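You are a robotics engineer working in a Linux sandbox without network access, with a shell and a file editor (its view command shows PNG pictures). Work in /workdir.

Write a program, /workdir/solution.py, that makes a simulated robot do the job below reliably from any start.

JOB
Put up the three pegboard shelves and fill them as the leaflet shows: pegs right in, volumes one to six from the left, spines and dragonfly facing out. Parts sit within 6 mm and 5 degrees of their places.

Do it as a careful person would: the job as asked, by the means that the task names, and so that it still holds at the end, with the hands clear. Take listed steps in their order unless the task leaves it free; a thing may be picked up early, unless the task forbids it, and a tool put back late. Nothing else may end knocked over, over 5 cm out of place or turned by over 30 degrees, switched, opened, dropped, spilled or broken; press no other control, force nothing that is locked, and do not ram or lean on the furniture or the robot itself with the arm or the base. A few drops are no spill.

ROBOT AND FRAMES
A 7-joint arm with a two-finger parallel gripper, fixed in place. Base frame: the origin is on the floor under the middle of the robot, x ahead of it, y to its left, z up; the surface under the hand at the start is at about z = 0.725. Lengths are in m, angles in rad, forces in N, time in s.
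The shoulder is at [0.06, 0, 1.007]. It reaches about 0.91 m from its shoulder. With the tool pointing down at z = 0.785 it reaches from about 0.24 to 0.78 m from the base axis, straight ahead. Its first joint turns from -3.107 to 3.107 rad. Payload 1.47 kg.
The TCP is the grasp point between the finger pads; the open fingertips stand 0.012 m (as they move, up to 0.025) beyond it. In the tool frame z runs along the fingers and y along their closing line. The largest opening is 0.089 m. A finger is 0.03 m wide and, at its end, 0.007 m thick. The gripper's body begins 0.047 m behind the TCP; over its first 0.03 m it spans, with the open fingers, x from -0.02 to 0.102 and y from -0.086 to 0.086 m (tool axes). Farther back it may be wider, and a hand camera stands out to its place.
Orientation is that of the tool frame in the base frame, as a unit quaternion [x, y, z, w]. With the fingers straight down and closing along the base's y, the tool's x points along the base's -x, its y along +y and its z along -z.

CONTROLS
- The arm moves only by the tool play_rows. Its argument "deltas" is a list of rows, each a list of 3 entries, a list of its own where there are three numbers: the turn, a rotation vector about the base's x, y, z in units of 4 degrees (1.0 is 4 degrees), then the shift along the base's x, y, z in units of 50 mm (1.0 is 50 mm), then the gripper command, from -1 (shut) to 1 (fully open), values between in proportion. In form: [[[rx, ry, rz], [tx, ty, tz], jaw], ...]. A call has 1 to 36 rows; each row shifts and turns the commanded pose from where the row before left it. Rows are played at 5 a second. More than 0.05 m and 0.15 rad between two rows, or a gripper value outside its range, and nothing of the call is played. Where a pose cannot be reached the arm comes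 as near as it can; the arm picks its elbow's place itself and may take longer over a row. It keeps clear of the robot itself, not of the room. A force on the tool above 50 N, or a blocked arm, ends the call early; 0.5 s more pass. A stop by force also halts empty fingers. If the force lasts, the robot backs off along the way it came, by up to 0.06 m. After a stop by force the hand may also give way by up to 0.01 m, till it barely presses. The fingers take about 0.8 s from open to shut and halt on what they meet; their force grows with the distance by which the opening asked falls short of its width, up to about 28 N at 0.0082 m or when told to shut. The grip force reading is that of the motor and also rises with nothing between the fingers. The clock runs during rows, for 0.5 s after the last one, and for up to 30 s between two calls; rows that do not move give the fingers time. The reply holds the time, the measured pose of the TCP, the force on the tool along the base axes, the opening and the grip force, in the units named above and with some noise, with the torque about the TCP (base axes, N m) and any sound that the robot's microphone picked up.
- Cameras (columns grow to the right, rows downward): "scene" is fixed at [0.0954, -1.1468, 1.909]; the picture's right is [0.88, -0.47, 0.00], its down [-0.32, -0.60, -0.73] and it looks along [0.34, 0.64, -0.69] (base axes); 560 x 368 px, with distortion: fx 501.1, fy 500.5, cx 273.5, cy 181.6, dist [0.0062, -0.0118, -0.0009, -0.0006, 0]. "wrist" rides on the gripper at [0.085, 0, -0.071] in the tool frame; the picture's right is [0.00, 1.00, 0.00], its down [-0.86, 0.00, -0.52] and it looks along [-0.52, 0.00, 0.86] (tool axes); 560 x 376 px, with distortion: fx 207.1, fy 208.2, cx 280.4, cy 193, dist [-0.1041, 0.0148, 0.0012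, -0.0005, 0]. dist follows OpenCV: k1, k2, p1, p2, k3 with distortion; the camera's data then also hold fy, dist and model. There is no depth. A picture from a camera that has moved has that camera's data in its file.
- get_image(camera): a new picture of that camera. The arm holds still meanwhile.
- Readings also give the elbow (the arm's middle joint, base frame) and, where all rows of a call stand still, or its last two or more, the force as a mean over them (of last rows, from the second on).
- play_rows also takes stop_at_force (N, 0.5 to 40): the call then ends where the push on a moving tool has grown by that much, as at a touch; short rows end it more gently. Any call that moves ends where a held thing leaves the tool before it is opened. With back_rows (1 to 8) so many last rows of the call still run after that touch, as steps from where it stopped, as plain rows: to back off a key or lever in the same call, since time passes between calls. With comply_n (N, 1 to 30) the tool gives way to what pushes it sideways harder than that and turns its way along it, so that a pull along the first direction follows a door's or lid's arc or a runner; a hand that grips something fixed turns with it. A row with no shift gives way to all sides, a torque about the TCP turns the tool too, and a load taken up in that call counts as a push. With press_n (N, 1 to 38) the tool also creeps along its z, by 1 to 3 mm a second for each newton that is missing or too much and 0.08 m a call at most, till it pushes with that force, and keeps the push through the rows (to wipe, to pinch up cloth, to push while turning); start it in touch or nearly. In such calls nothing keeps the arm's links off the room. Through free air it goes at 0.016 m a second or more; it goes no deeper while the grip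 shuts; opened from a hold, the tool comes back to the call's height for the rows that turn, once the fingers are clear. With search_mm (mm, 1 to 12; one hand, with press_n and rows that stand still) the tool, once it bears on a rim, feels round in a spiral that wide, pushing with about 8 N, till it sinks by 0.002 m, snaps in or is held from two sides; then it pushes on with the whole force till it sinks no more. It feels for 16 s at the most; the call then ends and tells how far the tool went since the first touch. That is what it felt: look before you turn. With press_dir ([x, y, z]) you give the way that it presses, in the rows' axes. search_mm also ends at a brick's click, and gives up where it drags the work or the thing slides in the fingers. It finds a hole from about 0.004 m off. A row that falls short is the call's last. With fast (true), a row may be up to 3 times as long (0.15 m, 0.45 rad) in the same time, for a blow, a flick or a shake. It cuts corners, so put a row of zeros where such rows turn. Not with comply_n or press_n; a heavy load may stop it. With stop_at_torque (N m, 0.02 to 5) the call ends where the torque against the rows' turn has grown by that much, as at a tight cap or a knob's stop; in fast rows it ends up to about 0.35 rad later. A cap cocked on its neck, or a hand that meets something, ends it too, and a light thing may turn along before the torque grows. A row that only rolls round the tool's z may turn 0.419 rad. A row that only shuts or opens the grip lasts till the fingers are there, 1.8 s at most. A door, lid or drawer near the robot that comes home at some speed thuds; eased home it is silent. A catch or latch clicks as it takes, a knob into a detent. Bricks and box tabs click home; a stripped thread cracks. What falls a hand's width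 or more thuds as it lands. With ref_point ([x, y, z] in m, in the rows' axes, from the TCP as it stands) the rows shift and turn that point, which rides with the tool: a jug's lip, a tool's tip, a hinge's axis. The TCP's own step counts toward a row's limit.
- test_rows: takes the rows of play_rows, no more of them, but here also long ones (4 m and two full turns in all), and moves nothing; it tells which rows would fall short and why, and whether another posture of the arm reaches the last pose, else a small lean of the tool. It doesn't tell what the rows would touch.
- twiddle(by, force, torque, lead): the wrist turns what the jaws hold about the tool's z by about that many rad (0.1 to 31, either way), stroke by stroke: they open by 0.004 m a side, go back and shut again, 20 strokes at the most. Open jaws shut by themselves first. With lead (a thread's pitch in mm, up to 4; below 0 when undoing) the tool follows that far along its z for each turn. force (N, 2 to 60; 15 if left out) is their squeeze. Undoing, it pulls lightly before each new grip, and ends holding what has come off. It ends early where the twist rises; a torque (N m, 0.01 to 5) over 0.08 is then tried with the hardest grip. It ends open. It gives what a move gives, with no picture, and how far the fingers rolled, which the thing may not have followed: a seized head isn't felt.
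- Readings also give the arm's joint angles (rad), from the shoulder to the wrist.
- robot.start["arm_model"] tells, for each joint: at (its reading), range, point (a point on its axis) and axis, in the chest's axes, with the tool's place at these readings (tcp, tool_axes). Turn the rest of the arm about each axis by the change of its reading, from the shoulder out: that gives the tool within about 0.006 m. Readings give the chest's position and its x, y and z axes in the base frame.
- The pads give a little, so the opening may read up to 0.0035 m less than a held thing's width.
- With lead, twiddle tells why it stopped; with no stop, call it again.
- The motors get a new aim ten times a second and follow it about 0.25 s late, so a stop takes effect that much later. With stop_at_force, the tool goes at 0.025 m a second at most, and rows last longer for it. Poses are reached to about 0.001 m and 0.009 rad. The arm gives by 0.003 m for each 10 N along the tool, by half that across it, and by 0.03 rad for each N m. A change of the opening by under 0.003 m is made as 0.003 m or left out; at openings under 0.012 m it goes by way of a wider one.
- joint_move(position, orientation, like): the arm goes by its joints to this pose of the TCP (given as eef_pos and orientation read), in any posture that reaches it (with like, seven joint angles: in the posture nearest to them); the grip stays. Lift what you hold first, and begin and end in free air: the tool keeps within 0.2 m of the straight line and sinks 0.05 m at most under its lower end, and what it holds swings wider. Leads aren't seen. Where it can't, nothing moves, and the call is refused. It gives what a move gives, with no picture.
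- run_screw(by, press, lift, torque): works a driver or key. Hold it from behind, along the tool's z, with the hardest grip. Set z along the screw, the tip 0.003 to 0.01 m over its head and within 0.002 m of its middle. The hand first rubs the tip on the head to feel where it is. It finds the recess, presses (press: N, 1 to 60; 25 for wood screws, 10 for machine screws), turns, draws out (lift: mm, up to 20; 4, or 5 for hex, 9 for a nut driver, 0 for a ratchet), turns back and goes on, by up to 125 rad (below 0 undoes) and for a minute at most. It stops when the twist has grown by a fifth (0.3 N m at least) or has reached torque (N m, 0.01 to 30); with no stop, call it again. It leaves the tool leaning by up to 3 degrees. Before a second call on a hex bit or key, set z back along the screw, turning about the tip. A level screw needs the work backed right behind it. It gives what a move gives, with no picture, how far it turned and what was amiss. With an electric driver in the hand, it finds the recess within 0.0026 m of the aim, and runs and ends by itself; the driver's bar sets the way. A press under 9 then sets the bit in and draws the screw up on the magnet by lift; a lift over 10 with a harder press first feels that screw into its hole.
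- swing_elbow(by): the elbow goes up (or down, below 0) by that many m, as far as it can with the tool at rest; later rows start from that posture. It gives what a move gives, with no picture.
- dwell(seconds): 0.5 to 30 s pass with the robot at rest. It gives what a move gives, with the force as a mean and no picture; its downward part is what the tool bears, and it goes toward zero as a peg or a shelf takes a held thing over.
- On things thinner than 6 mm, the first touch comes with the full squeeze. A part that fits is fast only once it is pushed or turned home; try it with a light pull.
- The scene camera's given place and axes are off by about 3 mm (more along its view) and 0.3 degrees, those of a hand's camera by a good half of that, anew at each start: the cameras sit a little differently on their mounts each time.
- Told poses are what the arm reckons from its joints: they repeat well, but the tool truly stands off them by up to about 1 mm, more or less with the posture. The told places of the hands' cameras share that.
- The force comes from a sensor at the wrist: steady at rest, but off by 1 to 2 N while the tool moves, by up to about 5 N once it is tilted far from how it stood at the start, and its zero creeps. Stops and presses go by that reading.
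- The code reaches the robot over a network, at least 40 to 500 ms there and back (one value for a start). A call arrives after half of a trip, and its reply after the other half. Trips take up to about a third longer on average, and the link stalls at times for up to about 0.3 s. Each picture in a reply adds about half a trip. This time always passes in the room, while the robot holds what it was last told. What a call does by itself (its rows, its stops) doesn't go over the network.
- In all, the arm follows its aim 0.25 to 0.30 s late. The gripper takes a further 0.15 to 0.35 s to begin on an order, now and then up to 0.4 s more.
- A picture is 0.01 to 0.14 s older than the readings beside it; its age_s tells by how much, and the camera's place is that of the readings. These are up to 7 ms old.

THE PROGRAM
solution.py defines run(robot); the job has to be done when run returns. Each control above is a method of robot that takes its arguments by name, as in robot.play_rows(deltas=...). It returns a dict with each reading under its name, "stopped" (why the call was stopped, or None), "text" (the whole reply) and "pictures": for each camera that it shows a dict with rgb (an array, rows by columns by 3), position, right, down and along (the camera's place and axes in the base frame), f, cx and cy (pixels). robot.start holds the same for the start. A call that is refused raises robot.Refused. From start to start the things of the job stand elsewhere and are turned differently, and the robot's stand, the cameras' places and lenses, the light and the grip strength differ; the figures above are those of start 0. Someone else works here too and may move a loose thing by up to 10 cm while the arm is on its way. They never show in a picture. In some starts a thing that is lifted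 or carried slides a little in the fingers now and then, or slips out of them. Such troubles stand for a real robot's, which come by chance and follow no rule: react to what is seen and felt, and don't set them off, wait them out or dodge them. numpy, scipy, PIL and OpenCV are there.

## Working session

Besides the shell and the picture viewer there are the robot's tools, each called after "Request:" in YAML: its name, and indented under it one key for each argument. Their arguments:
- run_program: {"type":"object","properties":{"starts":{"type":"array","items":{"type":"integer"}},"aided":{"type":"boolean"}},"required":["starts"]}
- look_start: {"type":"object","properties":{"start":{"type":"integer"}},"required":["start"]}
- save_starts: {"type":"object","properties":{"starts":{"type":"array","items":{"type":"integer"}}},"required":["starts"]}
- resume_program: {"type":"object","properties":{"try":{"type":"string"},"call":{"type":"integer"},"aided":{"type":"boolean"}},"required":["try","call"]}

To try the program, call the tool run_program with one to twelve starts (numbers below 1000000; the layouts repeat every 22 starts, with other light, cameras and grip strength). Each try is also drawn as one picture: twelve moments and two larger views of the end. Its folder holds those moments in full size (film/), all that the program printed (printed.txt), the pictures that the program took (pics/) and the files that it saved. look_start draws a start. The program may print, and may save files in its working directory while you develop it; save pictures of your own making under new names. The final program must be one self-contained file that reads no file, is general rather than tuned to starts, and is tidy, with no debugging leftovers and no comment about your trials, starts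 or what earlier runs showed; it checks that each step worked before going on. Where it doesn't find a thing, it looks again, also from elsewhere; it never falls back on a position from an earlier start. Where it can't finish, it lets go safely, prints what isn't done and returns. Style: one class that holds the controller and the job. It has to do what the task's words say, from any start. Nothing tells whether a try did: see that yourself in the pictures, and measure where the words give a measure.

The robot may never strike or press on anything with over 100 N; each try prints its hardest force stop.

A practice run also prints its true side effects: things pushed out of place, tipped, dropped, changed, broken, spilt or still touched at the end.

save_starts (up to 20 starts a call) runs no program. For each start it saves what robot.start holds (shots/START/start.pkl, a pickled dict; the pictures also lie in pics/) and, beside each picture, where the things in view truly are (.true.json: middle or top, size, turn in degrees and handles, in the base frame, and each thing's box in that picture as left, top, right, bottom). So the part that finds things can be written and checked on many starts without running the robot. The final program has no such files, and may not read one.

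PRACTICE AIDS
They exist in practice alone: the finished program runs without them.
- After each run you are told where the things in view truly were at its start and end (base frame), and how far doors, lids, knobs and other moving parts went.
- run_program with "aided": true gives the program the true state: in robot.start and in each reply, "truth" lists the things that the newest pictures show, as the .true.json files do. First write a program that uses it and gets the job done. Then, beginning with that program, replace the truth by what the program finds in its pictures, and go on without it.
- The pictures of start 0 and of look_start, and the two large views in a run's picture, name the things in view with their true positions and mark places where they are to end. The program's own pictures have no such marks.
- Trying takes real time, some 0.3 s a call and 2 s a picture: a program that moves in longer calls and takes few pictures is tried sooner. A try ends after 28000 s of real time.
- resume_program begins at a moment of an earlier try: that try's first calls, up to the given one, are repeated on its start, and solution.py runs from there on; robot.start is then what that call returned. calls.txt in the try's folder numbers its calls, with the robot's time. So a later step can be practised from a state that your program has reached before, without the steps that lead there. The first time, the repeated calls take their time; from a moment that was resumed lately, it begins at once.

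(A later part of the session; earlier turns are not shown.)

```bash
cd /workdir && cat src/a_head.py
```

```text
"""Puts up three pegboard shelves and fills them as the leaflet shows.

Everything is found with the wrist camera by fitting edge models of the parts.
Motions are planned against a world of boxes, and each step is checked by eye
or by touch before the next one begins.

A pose is a 4x4 matrix. A box is a pose whose last row holds its half sizes.
A part's own frame lies at its middle and matches the pegboard's frame when
the part is in its place: x into the pegboard, y to the left, z up.
"""
import functools
import heapq
import itertools
from types import SimpleNamespace as Record

import cv2
import numpy as np
from scipy.optimize import linear_sum_assignment
from scipy.spatial.transform import Rotation

MM = 0.001
DEG = np.pi / 180
TABLE = 0.725
TABLE_EDGE = -0.618
CELL = 0.002
VOXEL = 0.004
OPENING = 0.0889
CRUISE = 0.93
PAD = 0.009
LEVER = 0.3
SAG = 2 * DEG
WRIST = 0.275
EASY_REACH = 0.665
FULL_REACH = 0.72
ARM_MARGIN = 0.008
EX, EY, EZ = np.eye(3)


def unit(v):
    return v / (np.linalg.norm(v, axis=-1, keepdims=True) + 1e-12)


def shift(x=0.0, y=0.0, z=0.0):
    T = np.eye(4)
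    T[:3, 3] = x if np.ndim(x) else (x, y, z)
    return T


def turn(rotvec):
    T = np.eye(4)
    T[:3, :3] = Rotation.from_rotvec(rotvec).as_matrix()
    return T


def inverse(T):
    out = np.eye(4)
    out[:3, :3] = T[:3, :3].T
    out[:3, 3] = -T[:3, :3].T @ T[:3, 3]
    return out


def twisted(T, twist):
    """The pose shifted by twist[:3] and turned about its origin by twist[3:]."""
    out = turn(twist[3:]) @ T
    out[:3, 3] = T[:3, 3] + twist[:3]
    return out


def twist_between(A, B):
    return np.r_[B[:3, 3] - A[:3, 3], Rotation.from_matrix(B[:3, :3] @ A[:3, :3].T).as_rotvec()]


def carried(T, points):
    return points @ T[:3, :3].T + T[:3, 3]


def heading(T):
    return np.arctan2(T[1, 0], T[0, 0])


def slant(tilt, yaw=0.0):
    """The tool leaning from straight down toward the yaw, camera on the far side."""
    return turn(EZ * yaw) @ turn(-EY * tilt) @ np.diag([1.0, -1.0, -1.0, 1.0])


def attitude(down):
    """The least turn that makes a direction point down."""
    axis = np.cross(down, -EZ)
    return turn((unit(axis) if axis.any() else EX) * np.arccos(-unit(down)[2]))


def moved(T, x=0.0, y=0.0, z=0.0):
    return shift(x, y, z) @ T


def raised(T, height):
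    """The pose, lifted to the height if it is lower."""
    return moved(T, z=max(0.0, height - T[2, 3]))


def boxes_mm(*spans):
    """Boxes from rows of x0, x1, y0, y1, z0, z1 in mm."""
    spans = np.array(spans, float).reshape(-1, 3, 2) * MM
    out = np.tile(np.eye(4), (len(spans), 1, 1))
    out[:, :3, 3] = spans.mean(2)
    out[:, 3, :3] = np.abs(np.diff(spans)[..., 0]) / 2
    return out


def posed(T, boxes):
    """The boxes carried to a pose, or to each of a stack of poses."""
    T = T[..., None, :, :]
    out = np.empty(np.broadcast_shapes(T.shape, boxes.shape))
    out[..., :3, :] = T[..., :3, :3] @ boxes[..., :3, :]
    out[..., :3, 3] += T[..., :3, 3]
    out[..., 3, :] = boxes[..., 3, :]
    return out


def corners(box):
    return carried(box, np.array(list(itertools.product((-1, 1), repeat=3))) * box[3, :3])


def box_gaps(first, second, far=0.05):
    """For each box of second, its least distance from the boxes of first, up to far."""
    first = first.reshape(-1, 4, 4)
    offset = np.einsum('bji,abj->abi', second[:, :3, :3], first[:, None, :3, 3] - second[:, :3, 3])
    rough = np.linalg.norm(np.maximum(np.abs(offset) - second[:, 3, :3], 0), axis=2)
    a, b = np.nonzero(rough - np.linalg.norm(first[:, 3, :3], axis=1)[:, None] < far)
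    t, ha, hb = offset[a, b], first[a, 3, :3], second[b, 3, :3]
    R = second[b, :3, :3].transpose(0, 2, 1) @ first[a, :3, :3]
    A = np.abs(R)
    along_b = np.abs(t) - hb - np.einsum('nij,nj->ni', A, ha)
    along_a = np.abs(np.einsum('nij,ni->nj', R, t)) - ha - np.einsum('nij,ni->nj', A, hb)
    u, v = [1, 2, 0], [2, 0, 1]
    across = (np.abs(t[:, v, None] * R[:, u] - t[:, u, None] * R[:, v])
              - hb[:, u, None] * A[:, v] - hb[:, v, None] * A[:, u]
              - ha[:, None, u] * A[:, :, v] - ha[:, None, v] * A[:, :, u])
    gap = np.where(A < 0.9999, across / np.sqrt(np.maximum(1 - R * R, 1e-6)), -1).max((1, 2), initial=-1)
    for along in (along_a, along_b):
        apart = np.linalg.norm(np.maximum(along, 0), axis=1)
        gap = np.maximum(gap, np.where(apart > 0, apart, along.max(1, initial=-1)))
    out = np.full(len(second), far)
    np.minimum.at(out, b, gap)
    return out


def sight(eye, points, boxes):
    """What share of the way from the eye to each of the points is free of the boxes."""
    origin = np.einsum('bji,bj->bi', boxes[:, :3, :3], eye - boxes[:, :3, 3])[:, None]
    ray = (points - eye) @ boxes[:, :3, :3] + 1e-12
    reach = boxes[:, None, 3, :3] / np.abs(ray)
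    enter, leave = (-origin / ray - reach).max(2), (-origin / ray + reach).min(2)
    return np.where((enter < leave) & (enter > 0), enter, 1).min(0, initial=1)


def edge(a, b, n1, n2, smooth=False, step=6.0):
    """Samples of an edge given in mm: point, direction, two face normals, smoothness."""
    a, b = np.array(a, float), np.array(b, float)
    count = max(1, int(round(np.linalg.norm(b - a) / step)))
    points = a + (np.arange(count)[:, None] + 0.5) / count * (b - a)
    return np.c_[points * MM, np.tile(np.r_[unit(b - a), n1, n2, smooth], (count, 1))]


def showing(edges, toward, least):
    """Which edge samples show from the given directions, and along which lines they then run."""
    first, second, smooth = (edges[:, 6:9] * toward).sum(1), (edges[:, 9:12] * toward).sum(1), edges[:, 12] > 0
    contour = unit(np.cross(edges[:, 6:9] + edges[:, 9:12], toward))
    return (np.where(smooth, first * second < 0, np.maximum(first, second) > least),
            np.where(smooth[:, None], contour, edges[:, 3:6]))


def outline(points, normal, step=6.0):
    """Edge samples of a closed figure drawn on a face."""
    return np.vstack([edge(a, b, normal, normal, step=step) for a, b in zip(points, np.roll(points, -1, 0))])


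def prism(profile, depth, step=6.0):
    """Edge samples of a profile (y, z; anticlockwise) drawn out along x."""
    ring = np.c_[np.zeros(len(profile)), profile]
    following = np.roll(ring, -1, 0)
    normals = unit(np.cross(following - ring, EX))
    end, parts = EX * depth / 2, []
    for a, b, n, before in zip(ring, following, normals, np.roll(normals, 1, 0)):
        parts.append(edge(a - end, a + end, n, before, n @ before > 0.9, step))
        parts += [edge(a + side * end, b + side * end, n, side * EX, step=step) for side in (-1, 1)]
    return np.vstack(parts)


def cuboid(x, y, z, step=6.0):
    return prism(np.array([(-y, -z), (y, -z), (y, z), (-y, z)]) / 2, x, step)


def lathe(profile, sides=24, step=4.0):
    """Edge samples of a profile (radius, z; from the foot up) turned about z."""
    profile = np.array(profile, float)
    slopes = unit(np.diff(profile, axis=0))
    half, parts = np.pi / sides, []

    def at(angle, radius, z):
        return np.array([radius * np.cos(angle), radius * np.sin(angle), z])

    for angle, k in itertools.product(np.arange(sides) * 2 * half, range(1, len(slopes))):
        (dr0, dz0), (dr, dz) = slopes[k - 1], slopes[k]
        parts.append(edge(at(angle - half, *profile[k]), at(angle + half, *profile[k]),
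                          at(angle, dz0, -dr0), at(angle, dz, -dr), dr0 * dr + dz0 * dz > 0.7, 20))
        if abs(dz) > 0.1:
            parts.append(edge(at(angle, *profile[k]), at(angle, *profile[k + 1]),
                              at(angle - half, dz, -dr), at(angle + half, dz, -dr), True, step))
    return np.vstack(parts)


def circle(radius, count):
    angles = np.arange(count) * 2 * np.pi / count
    return radius * np.c_[np.cos(angles), np.sin(angles)]


def grid_mm(xs, ys, zs):
    return np.array(list(itertools.product(xs, ys, zs)), float) * MM


def mark(xs, ys, zs, plain_zs, normal, contrast):
    """A print on a face: points on it, points beside it, the face's normal, and by how much the print is lighter."""
    return grid_mm(xs, ys, zs), grid_mm(xs, ys, plain_zs), normal, contrast


def part_kind(size, edges, patches, top=None, yaws=(0,), slack=(6, 5), rest=None, height=None, marks=()):
    """A kind of part, given in mm and degrees.

    patches: surface points and their normal, by name, for colour checks.
    marks: the prints that tell which way round it is.
    top: height, length and width of the rectangle that it shows from above.
    yaws, slack: the turns to try at a spot, and the range of the fit from each.
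    rest, height: its attitude and the height of its middle as it is handed out.
    """
    x, y, z = np.array(size) / 2
    return Record(half=np.array([x, y, z]) * MM, box=boxes_mm((-x, x, -y, y, -z, z)), edges=edges, patches=patches,
                  top=top and np.array(top) * MM, yaws=np.array(yaws) * DEG, slack=(slack[0] * MM, slack[1] * DEG),
                  rest=np.eye(4) if rest is None else rest, height=(height or z) * MM, marks=marks)


def board_kind(length, groove):
    notch = [(-11, -8), (-6, -3), (6, -3), (11, -8)]
    profile = [(y + dy, z) for y in (-groove, groove) for dy, z in notch]
    profile += [(length / 2, -8), (length / 2, 8), (-length / 2, 8), (-length / 2, -8)]
    return part_kind((105, length, 16), prism(np.array(profile, float), 105, 8),
                     {'body': (grid_mm([-52], range(-60, 61, 15), [2]), -EX)}, top=(111, length, 16), yaws=(0, 180),
                     slack=(6, 2), rest=turn(-EZ * np.pi / 2) @ turn(EY * np.pi / 2), height=58.5)


def book_edges():
    """The covers, which are open at the fore-edge, and the three faces of the page block."""
    covers = cuboid(90, 22, 130, 8)
    parts = [covers[(covers[:, 0] < 0.0449) | (np.abs(covers[:, 4]) < 0.5)]]
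    for s in (-1, 1):
        parts += [edge((-42.5, y, 63 * s), (43, y, 63 * s), s * EZ, s * EZ, step=5) for y in (-9, 9)]
        parts += [edge((-42.5, -8, 63 * s), (-42.5, 8, 63 * s), s * EZ, s * EZ, step=2.5),
                  edge((43, -8, 63 * s), (43, 8, 63 * s), s * EZ, EX, step=2),
                  edge((43, 9 * s, -63), (43, 9 * s, 63), EX, EX, step=8)]
    return np.vstack(parts)


QUARTER = np.linspace(0, np.pi / 2, 15)
CORE = grid_mm((-6, 0, 6), (-6, 0, 6), [0])
KINDS = {
    'peg': part_kind(
        (147, 19, 19), lathe([(0, -73.5), (7.3, -73.5), (9.5, -70), (9.5, 70), (7.3, 73.5), (0, 73.5)],
                             step=8)[:, [2, 0, 1, 5, 3, 4, 8, 6, 7, 11, 9, 10, 12]],
        {'body': (grid_mm(range(-60, 61, 15), [0], [0]), None)}, top=(21, 147, 19), slack=(6, 3), height=21),
    'short board': board_kind(150, 40),
    'long board': board_kind(290, 120),
    'book': part_kind(
        (90, 22, 130),
        book_edges(),
        {'body': (grid_mm(range(-35, 36, 10), (-3, 3), [63]), EZ),
         'left': (grid_mm((-35, -20, 20, 35), [11], (-20, 0, 45, 55)), EY),
         'right': (grid_mm((-35, -20, 20, 35), [-11], (-20, 0, 45, 55)), -EY),
         'spine': (grid_mm([-45], (-4, 0, 4), range(-30, 56, 8)), -EX),
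         'pages': (grid_mm([43], (-4, 0, 4), range(-30, 56, 8)), EX)}, top=(128, 86, 19),
        marks=(mark([-45], (-3, 0, 3), (32, 36, 40, 44, -52, -55, -58), (-32, -36, -40, -44, 52, 55, 58), -EX, 0.2),
               mark(range(-26, 27, 3), [-11], (28, 30, 32), (0, 42, 46), -EY, 0.12))),
    'bookend': part_kind(
        (48, 40, 80), prism(np.vstack([(-20, -40), np.c_[40 * np.cos(QUARTER) - 20, 80 * np.sin(QUARTER) - 40]]), 48, 5),
        {'body': (np.vstack([CORE * 2 - (0, 0.002, z) for z in (0, 0.02)]), None)},
        yaws=range(0, 360, 30), slack=(14, 17)),
    'frame': part_kind(
        (22, 68, 88),
        np.vstack([cuboid(22, 68, 88, 5),
                   outline([(-11, -27.5, -37.5), (-11, 27.5, -37.5), (-11, 27.5, 37.5), (-11, -27.5, 37.5)], -EX)]),
        {'body': (grid_mm((-4, 4), range(-24, 25, 12), [44]), EZ)}, top=(88, 68, 22), yaws=(90, 270),
        marks=(mark([-11], (-14, -11, -8, 8, 11, 14), (2, 4, 8, 10), (-8, -6, 19, 21), -EX, -0.1),)),
    'vase': part_kind(
        (46, 46, 95), lathe([(0, -47.5), (16.5, -47.5), (22.7, -34), (23, -10), (10.7, 22), (10.7, 43), (11.5, 47),
                             (8, 47.5), (0, 0)]),
        {'body': (np.vstack([CORE * 2 - (0, 0, z) for z in (0.01, 0.025)]), None)}, slack=(16, 0)),
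    'plant': part_kind(
        (49, 49, 80), lathe([(0, -40), (18.5, -40), (24.7, 10), (0, 10)]),
        {'body': (CORE * 2 - (0, 0, 0.025), None), 'leaves': (CORE + (0, 0, 0.028), None)}, slack=(16, 0)),
}


def grasp(point, tilt, yaw, width, cost):
    """A way to hold a part, given in mm and degrees: the tool's pose in the part's frame."""
    return Record(T=shift(np.array(point) * MM) @ slant(tilt * DEG, yaw * DEG), width=width * MM, cost=cost)


def lead(tilt):
    """How far, in mm, a finger's foremost corner stands ahead of the TCP."""
    return 24 * np.sin(tilt * DEG) + 15.5 * np.cos(tilt * DEG)


def board_grasps(offsets):
    """Holds by the front edge, with the fingers on the two faces."""
    return [Record(T=shift(x * MM, y * MM) @ turn(EZ * yaw * DEG) @ turn(EY * np.pi / 2) @ turn(EZ * roll * DEG),
                   width=0.016, cost=abs(yaw) / 40 + abs(y) / 25 + cost)
            for x, cost in ((-23, 0), (-37, 1.5)) for y in offsets for yaw in (0, 15, -15, 30, -30) for roll in (90, -90)]


# The holds with which a part can be put in its place.
FINAL_GRASPS = {
    'peg': [grasp((-17, 0, 13), tilt, 0, 19, abs(tilt - 48) / 15) for tilt in (40, 48, 56)],
    'short board': board_grasps([0]),
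    'long board': board_grasps([0, -20, 20, -40, 40]),
    'book': [grasp((-15 - lead(tilt), 0, z), tilt, 0, 22, abs(tilt - 25) / 40 + (z - 34) / 15)
             for tilt in (5, 18, 30, 45, 58) for z in (34, 46)],
    'bookend': [grasp((-17 * way, -1, z), tilt, 90 - 90 * way, 39, abs(tilt - 56) / 30 + (z + 6) / 15)
                for way in (1, -1) for tilt, z in ((45, -6), (56, -6), (68, -6), (45, 4), (56, 4), (68, 2), (75, 4))],
    'frame': [grasp((-5, 0, z), tilt, 0, 68, abs(tilt - 52) / 30 + z / 20) for tilt in (52, 62) for z in (2, 16)],
    'vase': [grasp((-4, 0, z), tilt, 0, 22, cost) for tilt, z, cost in ((50, 46, 0), (60, 42, 0.3), (72, 38, 0.8),
                                                                        (38, 48, 0.3))],
    'plant': [grasp((-7, 0, z), tilt, 0, 48, cost) for tilt, z, cost in ((55, 0, 0), (65, -2, 0.3), (42, 2, 0.3))],
}
# Where else a part may be pinched: the fingers' closing line, the width along it, and the pads' middle with its cost.
PINCHES = {
    'peg': [(EY, 19, {(0, 0, 0): 0})],
    'short board': [(EZ, 16, {(0, 0, 0): 0, (-25, 0, 0): 0.5, (25, 0, 0): 0.5, (0, -50, 0): 1, (0, 50, 0): 1})],
    'long board': [(EZ, 16, {(x, y, 0): abs(y) / 25 + 0.3 for x in (-20, 20) for y in (-30, 0, 30)})],
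    'book': [(EY, 22, {(x, 0, z): abs(x) / 50 + {0: 0, 42: 0.6, 65: 3}[abs(z)]
                       for x in (-26, 0, 26) for z in (-42, 0, 42, 65)})],
    'bookend': [(EX, 48, {(0, -4, -12): 0, (0, -5, 8): 0.7}), (EY, 39, {(0, -1, -14): 0.7, (0, -2, 4): 2})],
    'frame': [(EY, 68, {(0, 0, 0): 0, (0, 0, 22): 0.4, (0, 0, -22): 0.4}),
              (EX, 22, {(0, 0, 0): 0, (0, 0, 22): 0.4, (0, -22, 22): 1, (0, 22, 22): 1})],
    'vase': [(EY, 23, {(0, 0, 39): 0.3}), (EY, 46, {(0, 0, -12): 0.6})],
    'plant': [(EY, 48, {(0, 0, -4): 0})],
}
# How far, in degrees and either way, the closing fingers may turn and tip a part that cannot be taken square.
TWISTS = {'book': ((12, 0), (24, 0), (20, 12), (28, 22)), 'bookend': ((14, 0), (26, 0)), 'frame': ((12, 0), (24, 0))}
# Where a part is set down when the fingers have no room at its place, to be pushed home from there:
# mm toward the pegboard, mm along its own y, and the cost.
STANDOFFS = {'book': ((-34, 0, 3), (-42, 0, 4)), 'bookend': ((0, 30, 3), (-20, 30, 5))}
# By how much the fingers open wider than a part: if there is room, and where there is little.
ROOMS = (0.016, 0.010, 0.006)
# Where, in turn, a peg's tip feels for its hole: to the left and up.
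PECKS = np.vstack([(0, 0), circle(2.6, 4)[[3, 1, 0, 2]], circle(5, 10)]) * MM
# Turns about its own z that leave a part looking the same.
SYMMETRY = {'peg': 2, 'short board': 2, 'long board': 2, 'vase': 18, 'plant': 18}
# The directions that can point down when a part rests on a level surface.
STANCES = dict.fromkeys(KINDS, (-EZ, EZ, -EX, EX, -EY, EY)) | {
    'peg': (-EZ,), 'bookend': (-EZ, -EY, -EX, EX, unit(EY + 0.28 * EZ)), 'vase': (-EZ, EX, unit(EX + 0.2 * EZ)),
    'plant': (-EZ, unit(EX - 0.12 * EZ))}
# Half turns that leave the box round a part as it is, and the parts whose outline they keep.
FLIPS = [np.eye(4)] + [turn(axis * np.pi) for axis in (EX, EY, EZ)]
SLABS = ('book', 'frame', 'short board', 'long board')
ROUND = ('vase', 'plant')
# The directions into which edges in space are sorted.
LINES = np.vstack([np.c_[circle(np.cos(rise * DEG), count), np.full(count, np.sin(rise * DEG))][:used]
                   for rise, count, used in ((0, 24, 12), (25, 14, 14), (52, 9, 9), (90, 1, 1))])
ALL_MOVES = np.diag([0.004] * 3 + [4 * DEG] * 3)
COVERS = {f'volume {k + 1}': np.log(colour) for k, colour in enumerate(
    ((45, 65, 125), (50, 95, 62), (145, 45, 45), (205, 195, 165), (35, 115, 115), (95, 62, 45)))}
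PALE_VOLUME = 'volume 4'

# The leaflet, step by step: name, kind, place of the middle in the pegboard's frame (mm), turn (degrees).
LEAFLET = (
    [(f'peg {k + 1}', 'peg', (-37.5, y, z), 0)
     for k, (y, z) in enumerate(((280, 165), (200, 165), (120, 85), (-120, 85), (-200, 245), (-280, 245)))]
    + [('long board', 'long board', (-53.5, 0, 97.5), 0), ('left board', 'short board', (-53.5, 240, 177.5), 0),
       ('right board', 'short board', (-53.5, -240, 257.5), 0), ('left bookend', 'bookend', (-53, 90, 145.5), 0)]
    + [(f'volume {k + 1}', 'book', (-53, 58 - 23.2 * k, 170.5), 0) for k in range(6)]
    + [('right bookend', 'bookend', (-53, -90, 145.5), 180), ('plant', 'plant', (-53.5, -240, 305.5), 0),
       ('frame', 'frame', (-38, 270, 229.5), 0), ('vase', 'vase', (-58.4, 200, 233), 0)])

HOLE_ROWS = 85 + 80 * np.arange(3)
HOLE_COLUMNS = 80 * np.arange(8) - 280
PEGBOARD_EDGES = np.vstack([outline(np.c_[np.zeros(12), circle(10.2, 12) + (y, z)], -EX)
                            for y in HOLE_COLUMNS for z in HOLE_ROWS])

# The fixed surroundings in the pegboard's frame: the pegboard, its two feet, the wall to its left
# with the window sill, the wall behind it, and the leaflet's easel.
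FURNITURE = np.concatenate([
    boxes_mm((0, 40, -320, 320, 0, 331), (-206, 0, 94, 136, 0, 8), (-206, 0, -136, -94, 0, 8),
             (-1500, 400, 494, 700, 0, 1200), (-1500, -375, 412, 500, 135, 195), (130, 400, -1200, 500, 0, 1200)),
    posed(shift(-0.125, 0, 0) @ turn(EY * 37 * DEG), boxes_mm((0, 120, -820, -315, 0, 330)))])
# The room that parts may take up before they have been seen.
CLUTTER = boxes_mm((-620, 100, -600, 490, 0, 135))
# What holds a peg or a board as it is handed out, in the part's frame.
HOLDERS = {'peg': boxes_mm((-47, -33, -27, 27, -21, -4), (33, 47, -27, 27, -21, -4)),
           'short board': boxes_mm((24, 58.5, -17, 17, -21, -8), (24, 58.5, -17, 17, 8, 21)),
           'long board': boxes_mm((24, 58.5, -80, 80, -21, -8), (24, 58.5, -80, 80, 8, 21))}
# Flat areas that have not the table's colour: the mat, and the floor beyond the table's front edge.
NOT_TABLE = boxes_mm((-620, 130, -1200, -508, 0, 3), (-1500, -612, -1200, 500, -2, 1))

# The robot's own stand, shoulder and post, and its links as (joint that carries it, joint at its origin,
# joint axes that are its y and z, extent).
OWN_BASE = boxes_mm((-200, 190, -170, 170, 0, 745), (-30, 150, -90, 90, 745, 930), (-150, -65, 125, 215, 745, 1800))
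ARM_LINKS = [(3, 3, 3, 4, (-60, 60, -100, 100, -60, 60)), (4, 4, 5, 4, (-52, 52, -52, 52, -330, -130)),
             (4, 4, 5, 4, (-48, 48, -92, 92, -130, 48)), (5, 4, 5, 6, (-122, 45, -48, 48, -70, 45))]
# How far, in m, a way through the air may be drawn up and in toward the robot.
DETOURS = ((0, 0), (0.03, 0.03), (0, 0.08), (0.07, 0.07), (0.03, 0.15), (0.12, 0.04), (0.12, 0.15), (0.2, 0.2))
# From where the table, a shelf and a single thing are looked at: degrees round them and from above.
TABLE_SIDES = ((-55, 35), (-55, 12), (0, 5), (55, 12), (55, 35), (0, 40))
SHELF_SIDES = ((-35, 30), (-20, 55), (0, 20), (20, 55), (35, 30))
CLOSE_SIDES = ((-50, 38), (0, 45), (50, 38))
SETBACKS = 8
HAND_MARGINS = np.array([1.5, 1.5, 2] * 2 + [4] * 8) * MM
CAMERA = np.array([0.085, 0, -0.071])


def hand_boxes(width):
    """The gripper in the tool frame at an opening: six finger boxes, then its body, then the camera."""
    w = width / MM / 2
    tip = np.interp(2 * w, (0, 22, 44, 66, 89), (25, 24.2, 22, 18, 12))
    wide = np.interp(2 * w, (0, 22, 44, 89), (50, 60, 70, 86))
    fingers = [span for s in (-1, 1) for span in (
        (-15.5, 15.5, s * w, s * (w + 7.5), tip - 12, tip),
        (-15.5, 15.5, s * w, s * (w + 13), tip - 42, tip - 12),
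        (-12, 12, s * (w + 1), s * (w + 20), -50, tip - 42))]
    return boxes_mm(*fingers, (-9, 9, -w - 33, w + 33, -60, tip - 55), (-9, 9, -wide, wide, -88, -52),
                    (-25, 25, -50, 50, -70, -47), (-37, 37, -50, 50, -155, -70), (-60, -37, -18, 18, -122, -84),
                    (-42, 42, -56, 42, -235, -155), (35, 90, -12, 12, -132, -95), (76, 107, -22, 22, -102, -66))


@functools.lru_cache(maxsize=None)
def downs(kind):
    """Directions in a part's frame that stand for all ways in which it can lean."""
    if kind == 'peg':
        return np.insert(circle(1, 48)[:13], 1, 0, axis=1)
    if kind in ROUND:
        return np.insert(circle(1, 36)[:19, ::-1], 0, 0, axis=1)
    count = 500 if kind in SLABS else 220
    z, angle = np.linspace(-1, 1, count), np.arange(count) * np.pi * (3 - np.sqrt(5))
    found = np.c_[np.sqrt(1 - z * z)[:, None] * np.c_[np.cos(angle), np.sin(angle)], z]
    return found[(found[:, :2] >= 0).all(1)] if kind in SLABS else found


def body_gap(hold, kind):
    """How far the gripper's body stays off the box round the part that it holds."""
    return box_gaps(posed(hold.T, hand_boxes(hold.width)[7:]), KINDS[kind].box)[0]


@functools.lru_cache(maxsize=None)
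def grasps(kind, final):
    """The final holds of a kind, or those and its pinches from all sides, each as deep as the gripper allows."""
    found = [hold for hold in FINAL_GRASPS[kind] if body_gap(hold, kind) > 0.003]
    for line, width, middles in () if final else PINCHES[kind]:
        for middle, angle, roll in itertools.product(middles, np.arange(0, 360, 15) * DEG, (0, np.pi)):
            T = shift(np.array(middle) * MM) @ turn(line * angle) @ turn(np.cross(EY, line) * np.pi / 2) @ turn(EZ * roll)
            holds = (Record(T=T @ shift(z=-PAD - back), width=width * MM, cost=middles[middle] + 15 * back)
                     for back in np.arange(0, 0.021 if middle != (0, 0, 0) or width > 30 else 0.04, 0.004))
            found += itertools.islice((hold for hold in holds if body_gap(hold, kind) > 0.009), 1)
    return found
```

```bash
cd /workdir && cat src/b_init.py
```

```text
class ShelfJob:
    """The arm's controller, the eye and the job itself. A step that fails raises RuntimeError."""

    def __init__(self, robot):
        self.robot = robot
        self.random = np.random.default_rng(0)
        self.mount = np.eye(4)
        self.cast = np.zeros(3)
        self.masks = {}
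        self.board = None
        self.fixed = np.concatenate([boxes_mm((190, 1200, -1500, 800, 600, TABLE / MM)), OWN_BASE])
        self.things = []
        self.stuck = set()
        self.held = None
        self.doubt = None
        self.jaw = 1.0
        self.read_arm(robot.start)
        self.note(robot.start)
        self.planned = self.q

    # -------------------------------------------------------------- kinematics

    def read_arm(self, start):
        model = start['arm_model']
        chest = np.eye(4)
        chest[:3] = np.c_[np.transpose(start['chest axes']), start['chest position']]
        self.joints_at, self.limits = np.array(model['at']), np.array(model['range']).T
        self.points = carried(chest, np.array(model['point']))
        self.axes = unit(np.array(model['axis']) @ chest[:3, :3].T)
        self.screws = np.zeros((7, 4, 4))
        self.screws[:, :3, :3] = np.cross(np.eye(3), self.axes[:, None])
        self.screws[:, :3, 3] = np.cross(self.points, self.axes)
        self.tool_at = chest @ shift(model['tcp']) @ turn(
            Rotation.from_matrix(np.transpose(model['tool_axes'])).as_rotvec())
        links = []
        for _, origin, y, z, span in ARM_LINKS:
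            frame = shift(self.points[origin])
            frame[:3, :3] = np.c_[np.cross(self.axes[y], self.axes[z]), self.axes[y], self.axes[z]]
            links.append(posed(frame, boxes_mm(span)))
        self.link_boxes = links

    def chain(self, q):
        """The motion of each link for a stack of postures."""
        angle = (np.atleast_2d(q) - self.joints_at).T[..., None, None]
        steps = (np.eye(4) + np.sin(angle) * self.screws[:, None]
                 + (1 - np.cos(angle)) * (self.screws @ self.screws)[:, None])
        return np.array(list(itertools.accumulate(steps, np.matmul)))

    def tool_of(self, q):
        return self.chain(q)[6] @ self.tool_at

    def jacobian(self, q):
        links = self.chain(q)
        tool = links[6] @ self.tool_at
        axes = np.einsum('jnab,jb->nja', links[..., :3, :3], self.axes)
        points = np.einsum('jnab,jb->nja', links[..., :3, :3], self.points) + links[..., :3, 3].swapaxes(0, 1)
        return tool, np.concatenate([np.cross(axes, tool[:, None, :3, 3] - points), LEVER * axes], 2).swapaxes(1, 2)

    def solve(self, T, q, rounds):
        """Steps a stack of postures toward a tool pose by the least joint motion; tells which got there."""
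        for _ in range(rounds + 1):
            tool, J = self.jacobian(q)
            miss = np.c_[T[:3, 3] - tool[:, :3, 3],
                         LEVER * Rotation.from_matrix(T[:3, :3] @ tool[:, :3, :3].swapaxes(1, 2)).as_rotvec()]
            there = np.linalg.norm(miss, axis=1) < 0.0005
            if there.all():
                break
            step = (J.swapaxes(1, 2) @ np.linalg.solve(J @ J.swapaxes(1, 2) + 1e-4 * np.eye(6), miss[..., None]))[..., 0]
            step *= np.minimum(1, 0.4 / (np.abs(step).max(1, keepdims=True) + 1e-9))
            q = np.clip(q + step, self.limits[0] + 0.04, self.limits[1] - 0.04)
        return q, there

    def strain(self, q):
        """A cost for postures near a joint's end, near a singularity or with the elbow swung far out."""
        room = np.minimum(q - self.limits[0], self.limits[1] - q)
        weakest = np.linalg.svd(self.jacobian(q)[1], compute_uv=False)[:, -1]
        return (6 * np.maximum(0.35 - room, 0).sum(1) + 40 * np.maximum(0.075 - weakest, 0)
                + 0.8 * np.maximum(np.abs(q[:, 2]) - 0.6, 0) + 2 * np.maximum(-0.9 - q[:, 1], 0))

    def arm_boxes(self, q):
        links = self.chain(q)
        return np.concatenate([posed(links[entry[0]], box) for entry, box in zip(ARM_LINKS, self.link_boxes)], 1)

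    # ------------------------------------------------------------------ motion

    def note(self, reply):
        self.T = shift(reply['eef_pos']) @ turn(Rotation.from_quat(reply['orientation']).as_rotvec())
        self.q = np.array(reply['joint angles'], float)
        self.force = np.array(reply['wrist_force'], float)
        self.width = reply['gripper_width']
        self.stopped = reply['stopped']
        self.reply = reply  #D
        return reply

    def row(self, twist=np.zeros(6)):
        return [(twist[3:] / (4 * DEG)).tolist(), (twist[:3] / 0.05).tolist(), self.jaw]

    def play(self, rows, **options):
        self.note(self.robot.play_rows(deltas=rows, **options))
        self.log('play', len(rows), options)  #D
        return not self.stopped

    def glide(self, path, step=0.03, **options):
        """Goes through the tool poses without a halt; false if something stopped the move."""
        poses = self.swept([self.T, *path], step)
        rows = [self.row(twist_between(a, b)) for a, b in zip(poses, poses[1:])]
        return all(self.play(rows[k:k + 36], **options) for k in range(0, len(rows), 36))

    def move(self, *path, **options):
        """Goes from one tool pose to the next in straight lines; false if something stopped the move."""
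        return all(self.glide([goal], **options) for goal in path)

    def arrive(self, T, step=0.03):
        """Moves to a pose in free air and takes out what is left of the error."""
        def distance():
            return np.linalg.norm(twist_between(self.T, T) * (1, 1, 1, 0.1, 0.1, 0.1))

        if distance() > 0.003 and not self.move(T, step=step):
            return False
        return distance() < 0.001 or self.move(twisted(self.T, 0.7 * twist_between(self.T, T)))

    def set_jaws(self, width):
        jaw = float(np.clip(2 * width / OPENING - 1, -1, 1))
        if jaw != self.jaw:
            self.jaw = jaw
            self.play([self.row()])
            for _ in range(2):
                if width > 0 and abs(self.width - width) > 0.003:
                    self.play([self.row()] * 2)

    def swing(self, q):
        """A joint move to a posture; false if it was refused or stopped."""
        T = self.tool_of(q)[0]
        try:
            self.note(self.robot.joint_move(position=T[:3, 3].tolist(), like=q.tolist(),
                                            orientation=Rotation.from_matrix(T[:3, :3]).as_quat().tolist()))
        except self.robot.Refused:
            self.log('refused', q.round(2), T[:3, 3].round(3))  #D
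            return False
        self.log('swing', 'like', q.round(2), 'off', np.abs(q - self.q).max().round(2))  #D
        return not self.stopped

    def look(self):
        reply = self.robot.get_image(camera='wrist')
        self.truth = reply.get('truth')  #D
        self.audit()  #D
        return self.view_from(reply['pictures']['wrist'])

    # --------------------------------------------------------------- clearance

    def world(self, *left_out):
        """All boxes but those of the given things, each with its thing's name if that may be set aside."""
        things = [thing for thing in self.things if thing.T is not None and thing is not self.held
                  and not any(thing is other for other in left_out)]
        return Record(boxes=np.concatenate([self.fixed] + [posed(thing.T, thing.shape.box) for thing in things]),
                      owners=[None] * len(self.fixed)
                      + [thing.name if thing.movable and thing.name not in self.stuck else None for thing in things])

    @staticmethod
    def swept(path, step=0.015):
        poses = [path[0]]
        for start, goal in zip(path, path[1:]):
            way = twist_between(start, goal)
            count = int(max(np.linalg.norm(way[:3]), np.linalg.norm(way[3:]) * LEVER) / step) + 1
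            poses += [twisted(start, way * (k + 1) / count) for k in range(count)]
        return np.array(poses)

    @staticmethod
    def judge(boxes, world, need=0.0):
        """What the boxes would touch (None stands for anything fixed), and a cost for near misses."""
        gaps = box_gaps(boxes, world.boxes, np.max(need) + 0.015) - need
        return {world.owners[k] for k in np.nonzero(gaps < 0)[0]}, float((1 - np.maximum(gaps, 0) / 0.015).sum())

    def hand_clash(self, path, width, world):
        hand = hand_boxes(width)
        hand[:, 3, :3] += HAND_MARGINS[:, None]
        return self.judge(posed(self.swept(path), hand), world)

    def airborne(self):
        """The hand and its load as boxes in the tool frame."""
        load = [posed(self.held.grip, self.held.shape.box)] if self.held else []
        return np.concatenate([hand_boxes(self.width)] + load)

    def follow(self, q, path):
        """The postures that rows along a path lead through, for a stack of first postures."""
        trail, fine = [], np.ones(len(q), bool)
        for T in self.swept(path, 0.03):
            before = q
            q, there = self.solve(T, q, 4)
            fine &= there & (np.abs(q - before).max(1) < 0.4)
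            trail.append(q)
            if not fine.any():
                break
        return np.stack(trail, 1), fine

    def trail_cost(self, trail, world):
        touched, near = self.judge(self.arm_boxes(trail), world, ARM_MARGIN)
        return touched, self.strain(trail).max() + 0.3 * near

    def postures(self, path, world, draws=40):
        """Postures at a path's first pose from which rows can follow it, as (blockers, cost, posture)."""
        key = max(path, key=lambda T: np.linalg.norm(carried(T, -0.25 * EZ) - self.points[1]))
        place = next(k for k, T in enumerate(path) if T is key)
        seeds = self.random.uniform([-0.7, -0.3, -0.5, 0.7, -2.9, -1.2, -2.5], [0.7, 0.8, 0.5, 2.0, 2.9, 2.0, 2.5],
                                    (draws, 7))
        seeds[::4, 4] *= 0.2
        seeds[:, 0] += np.arctan2(*(carried(key, -0.2 * EZ) - self.points[0])[1::-1])
        q, there = self.solve(key, np.vstack([self.q, self.planned, seeds]), 30)
        if not there.any():
            return []
        trail, fine = self.follow(q[there], path[place::-1])
        if not fine.any():
            return []
        trail, fine = self.follow(trail[fine, -1], path)
        trail, found = trail[fine], []
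        for each in trail:
            touched, cost = self.trail_cost(each, world)
            if None not in touched:
                found.append((touched, cost + 0.1 * np.abs(each[0] - self.q).sum(), each[0]))
        return sorted(found, key=lambda entry: 10 * len(entry[0]) + entry[1])

    @staticmethod
    def leeway(boxes, world, wanted):
        """The clearance to keep from each box of the world: as wanted, or less where the boxes are nearer already."""
        gaps = box_gaps(boxes, world.boxes)
        return np.minimum(wanted, np.minimum(0.7 * gaps, gaps - 0.001))

    def joint_line_clear(self, a, b, world, needs):
        line = np.linspace(a, b, int(np.abs(b - a).max() / 0.05) + 2)
        return not (self.judge(posed(self.tool_of(line), self.airborne()), world, needs[0])[0]
                    or self.judge(self.arm_boxes(line), world, needs[1])[0])

    def joint_route(self, goal, world):
        """Postures that lead to the goal by clear straight lines in joint space, or None."""
        ends = np.array([self.q, goal])
        needs = (self.leeway(posed(self.tool_of(ends), self.airborne()), world, 0.025),
                 self.leeway(self.arm_boxes(ends), world, 2 * ARM_MARGIN))
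        if self.joint_line_clear(*ends, world, needs):
            return [goal]
        for count in (1,) * 40 + (2,) * 80:
            share = np.linspace(0, 1, count + 2)[1:-1, None] if count == 1 else np.array([[0.1], [0.9]])
            vias = ends[0] + share * (ends[1] - ends[0]) + self.random.normal(0, 0.2, (count, 7))
            vias[:, 1] -= self.random.uniform(0.1, 0.8)
            vias[:, 3] += self.random.uniform(-0.4, 0.4)
            route = [self.q, *np.clip(vias, self.limits[0] + 0.15, self.limits[1] - 0.15), goal]
            if self.strain(np.array(route[1:-1])).max() < 3 and all(
                    self.joint_line_clear(a, b, world, needs) for a, b in zip(route, route[1:])):
                return route[1:]
        return None

    def next_leg(self, goal):
        """As much of the joint line to the goal as keeps the tool near its own straight line."""
        for share in (1, 0.7, 0.5, 0.35, 0.25):
            end = self.q + share * (goal - self.q)
            places = self.tool_of(np.linspace(self.q, end, 15))[:, :3, 3]
            if (np.linalg.norm(places - np.linspace(places[0], places[-1], 15), axis=1).max() < 0.14
                    and places[:, 2].min() > places[[0, -1], 2].min() - 0.035):
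                break
        return end

    def travel(self, goal, world):
        """Goes to a posture by joint moves, with a new route wherever the arm takes up another posture than asked."""
        route = self.joint_route(goal, world)
        for _ in range(20):
            if not route:
                return route is not None
            leg = self.next_leg(route[0])
            if not self.swing(leg):
                break
            if np.abs(self.q - leg).max() > 0.3:
                route = self.joint_route(goal, world)
            elif np.allclose(leg, route[0]):
                route = route[1:]
        return False

    def rows_cost(self, path, world):
        """What it costs the arm to follow a path by rows from its present posture; infinite if it cannot."""
        trail, fine = self.follow(self.q[None], [self.T] + path)
        touched, cost = self.trail_cost(trail[0], world) if fine[0] else (True, 0)
        return np.inf if touched else cost

    def routes(self, A, B, boxes, world):
        """The arcs round the shoulder on which boxes on the tool get clear from one pose to another, lowest first."""
        centre = shift(*self.points[0, :2])
        bearings = [np.arctan2(*(T[:2, 3] - centre[:2, 3])[::-1]) for T in (A, B)]
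        start, end = (turn(-EZ * bearing) @ inverse(centre) @ T for bearing, T in zip(bearings, (A, B)))
        ways = [twist_between(start, end)]
        angle = np.linalg.norm(ways[0][3:])
        if angle > 1.8:
            ways.append(np.r_[ways[0][:3], ways[0][3:] * (1 - 2 * np.pi / angle)])
        need = self.leeway(posed(np.array([A, B]), boxes), world, 0.03)
        count = 2 if np.linalg.norm(twist_between(A, B) * (1, 1, 1, LEVER, LEVER, LEVER)) < 0.15 else 8
        for (up, inward), way in itertools.product(DETOURS, ways):
            shares = np.arange(1, count + 1) / count
            route = [centre @ turn(EZ * np.interp(share, (0, 1), bearings))
                     @ moved(twisted(start, way * share), -inward * bump, 0, up * bump)
                     for share, bump in zip(shares, np.minimum(1, 4 * np.minimum(shares, 1 - shares)))]
            if not self.judge(posed(self.swept([A] + route, 0.025), boxes), world, need)[0]:
                yield route

    def go_by_rows(self, path, around, limit):
        """Goes to a path's first pose by rows, if that is clear and leaves the arm fit for the rest."""
        world, best = self.world(), None
        for route in itertools.islice(self.routes(self.T, path[0], self.airborne(), world), 5):
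            cost = max(self.rows_cost(route, world), self.rows_cost(route + path, around))
            if cost < limit:
                best, limit = route, cost - 0.5
                if cost < 1:
                    break
        if best is None:
            return False
        arrived = self.glide(best, 0.032 if self.held else 0.042)
        self.check_load()
        return arrived and self.rows_cost(path, around) < limit + 2.5

    def go_by_joints(self, path, around):
        """Goes to a path's first pose by joint moves, trying one sort of posture after another."""
        tried = []
        for touched, cost, q in self.postures(path, around, 160):
            if touched or len(tried) > 3 or any(np.abs(q - other).max() < 0.5 for other in tried):
                continue
            tried.append(q)
            arrived = self.travel(q, self.world())
            self.check_load()
            if arrived and self.rows_cost(path, around) < cost + 1.5:
                return True
        return False

    def rise(self, height):
        """Lifts the tool, and draws it in where the arm would be too stretched; false if it cannot."""
        world, inward = self.world(), unit((self.points[1] - self.T[:3, 3]) * (1, 1, 0))
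        need = np.minimum(self.leeway(posed(self.T, self.airborne()), world, 0.0), -0.002)
        for way in (EZ, unit(EZ + 0.5 * inward), unit(EZ + 1.5 * inward), inward):
            goal = moved(self.T, way * height)
            if (not self.judge(posed(self.swept([self.T, goal])[1:], self.airborne()), world, need)[0]
                    and self.rows_cost([goal], world) < 8):
                return self.move(goal, step=0.02)
        return False

    def go_to_start(self, path, thing=None):
        """Brings the tool to a path's first pose, in a posture from which rows can follow the path with the thing.

        A load goes by rows if it can. Joint moves need more room, so where refused they begin and end higher up.
        """
        around, inward = self.world(thing), unit((self.points[1] - path[0][:3, 3]) * (1, 1, 0))
        if self.go_by_rows(path, around, 7 if self.held else 1) or self.go_by_joints(path, around):
            return
        for height, back in ((0.06, 0.02), (0.1, 0.08), (0.16, 0.02), (0.2, 0.1)):
            entry = [moved(path[0], height * EZ + back * inward)] + path
            if self.T[2, 3] < TABLE + 0.4:
                self.rise(0.06)
                self.check_load()
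            if self.go_by_rows(path, around, 4):
                return
            if self.go_by_joints(entry, around) and self.move(path[0]):
                return
        self.check_load()
        raise RuntimeError('the arm found no way there')
```

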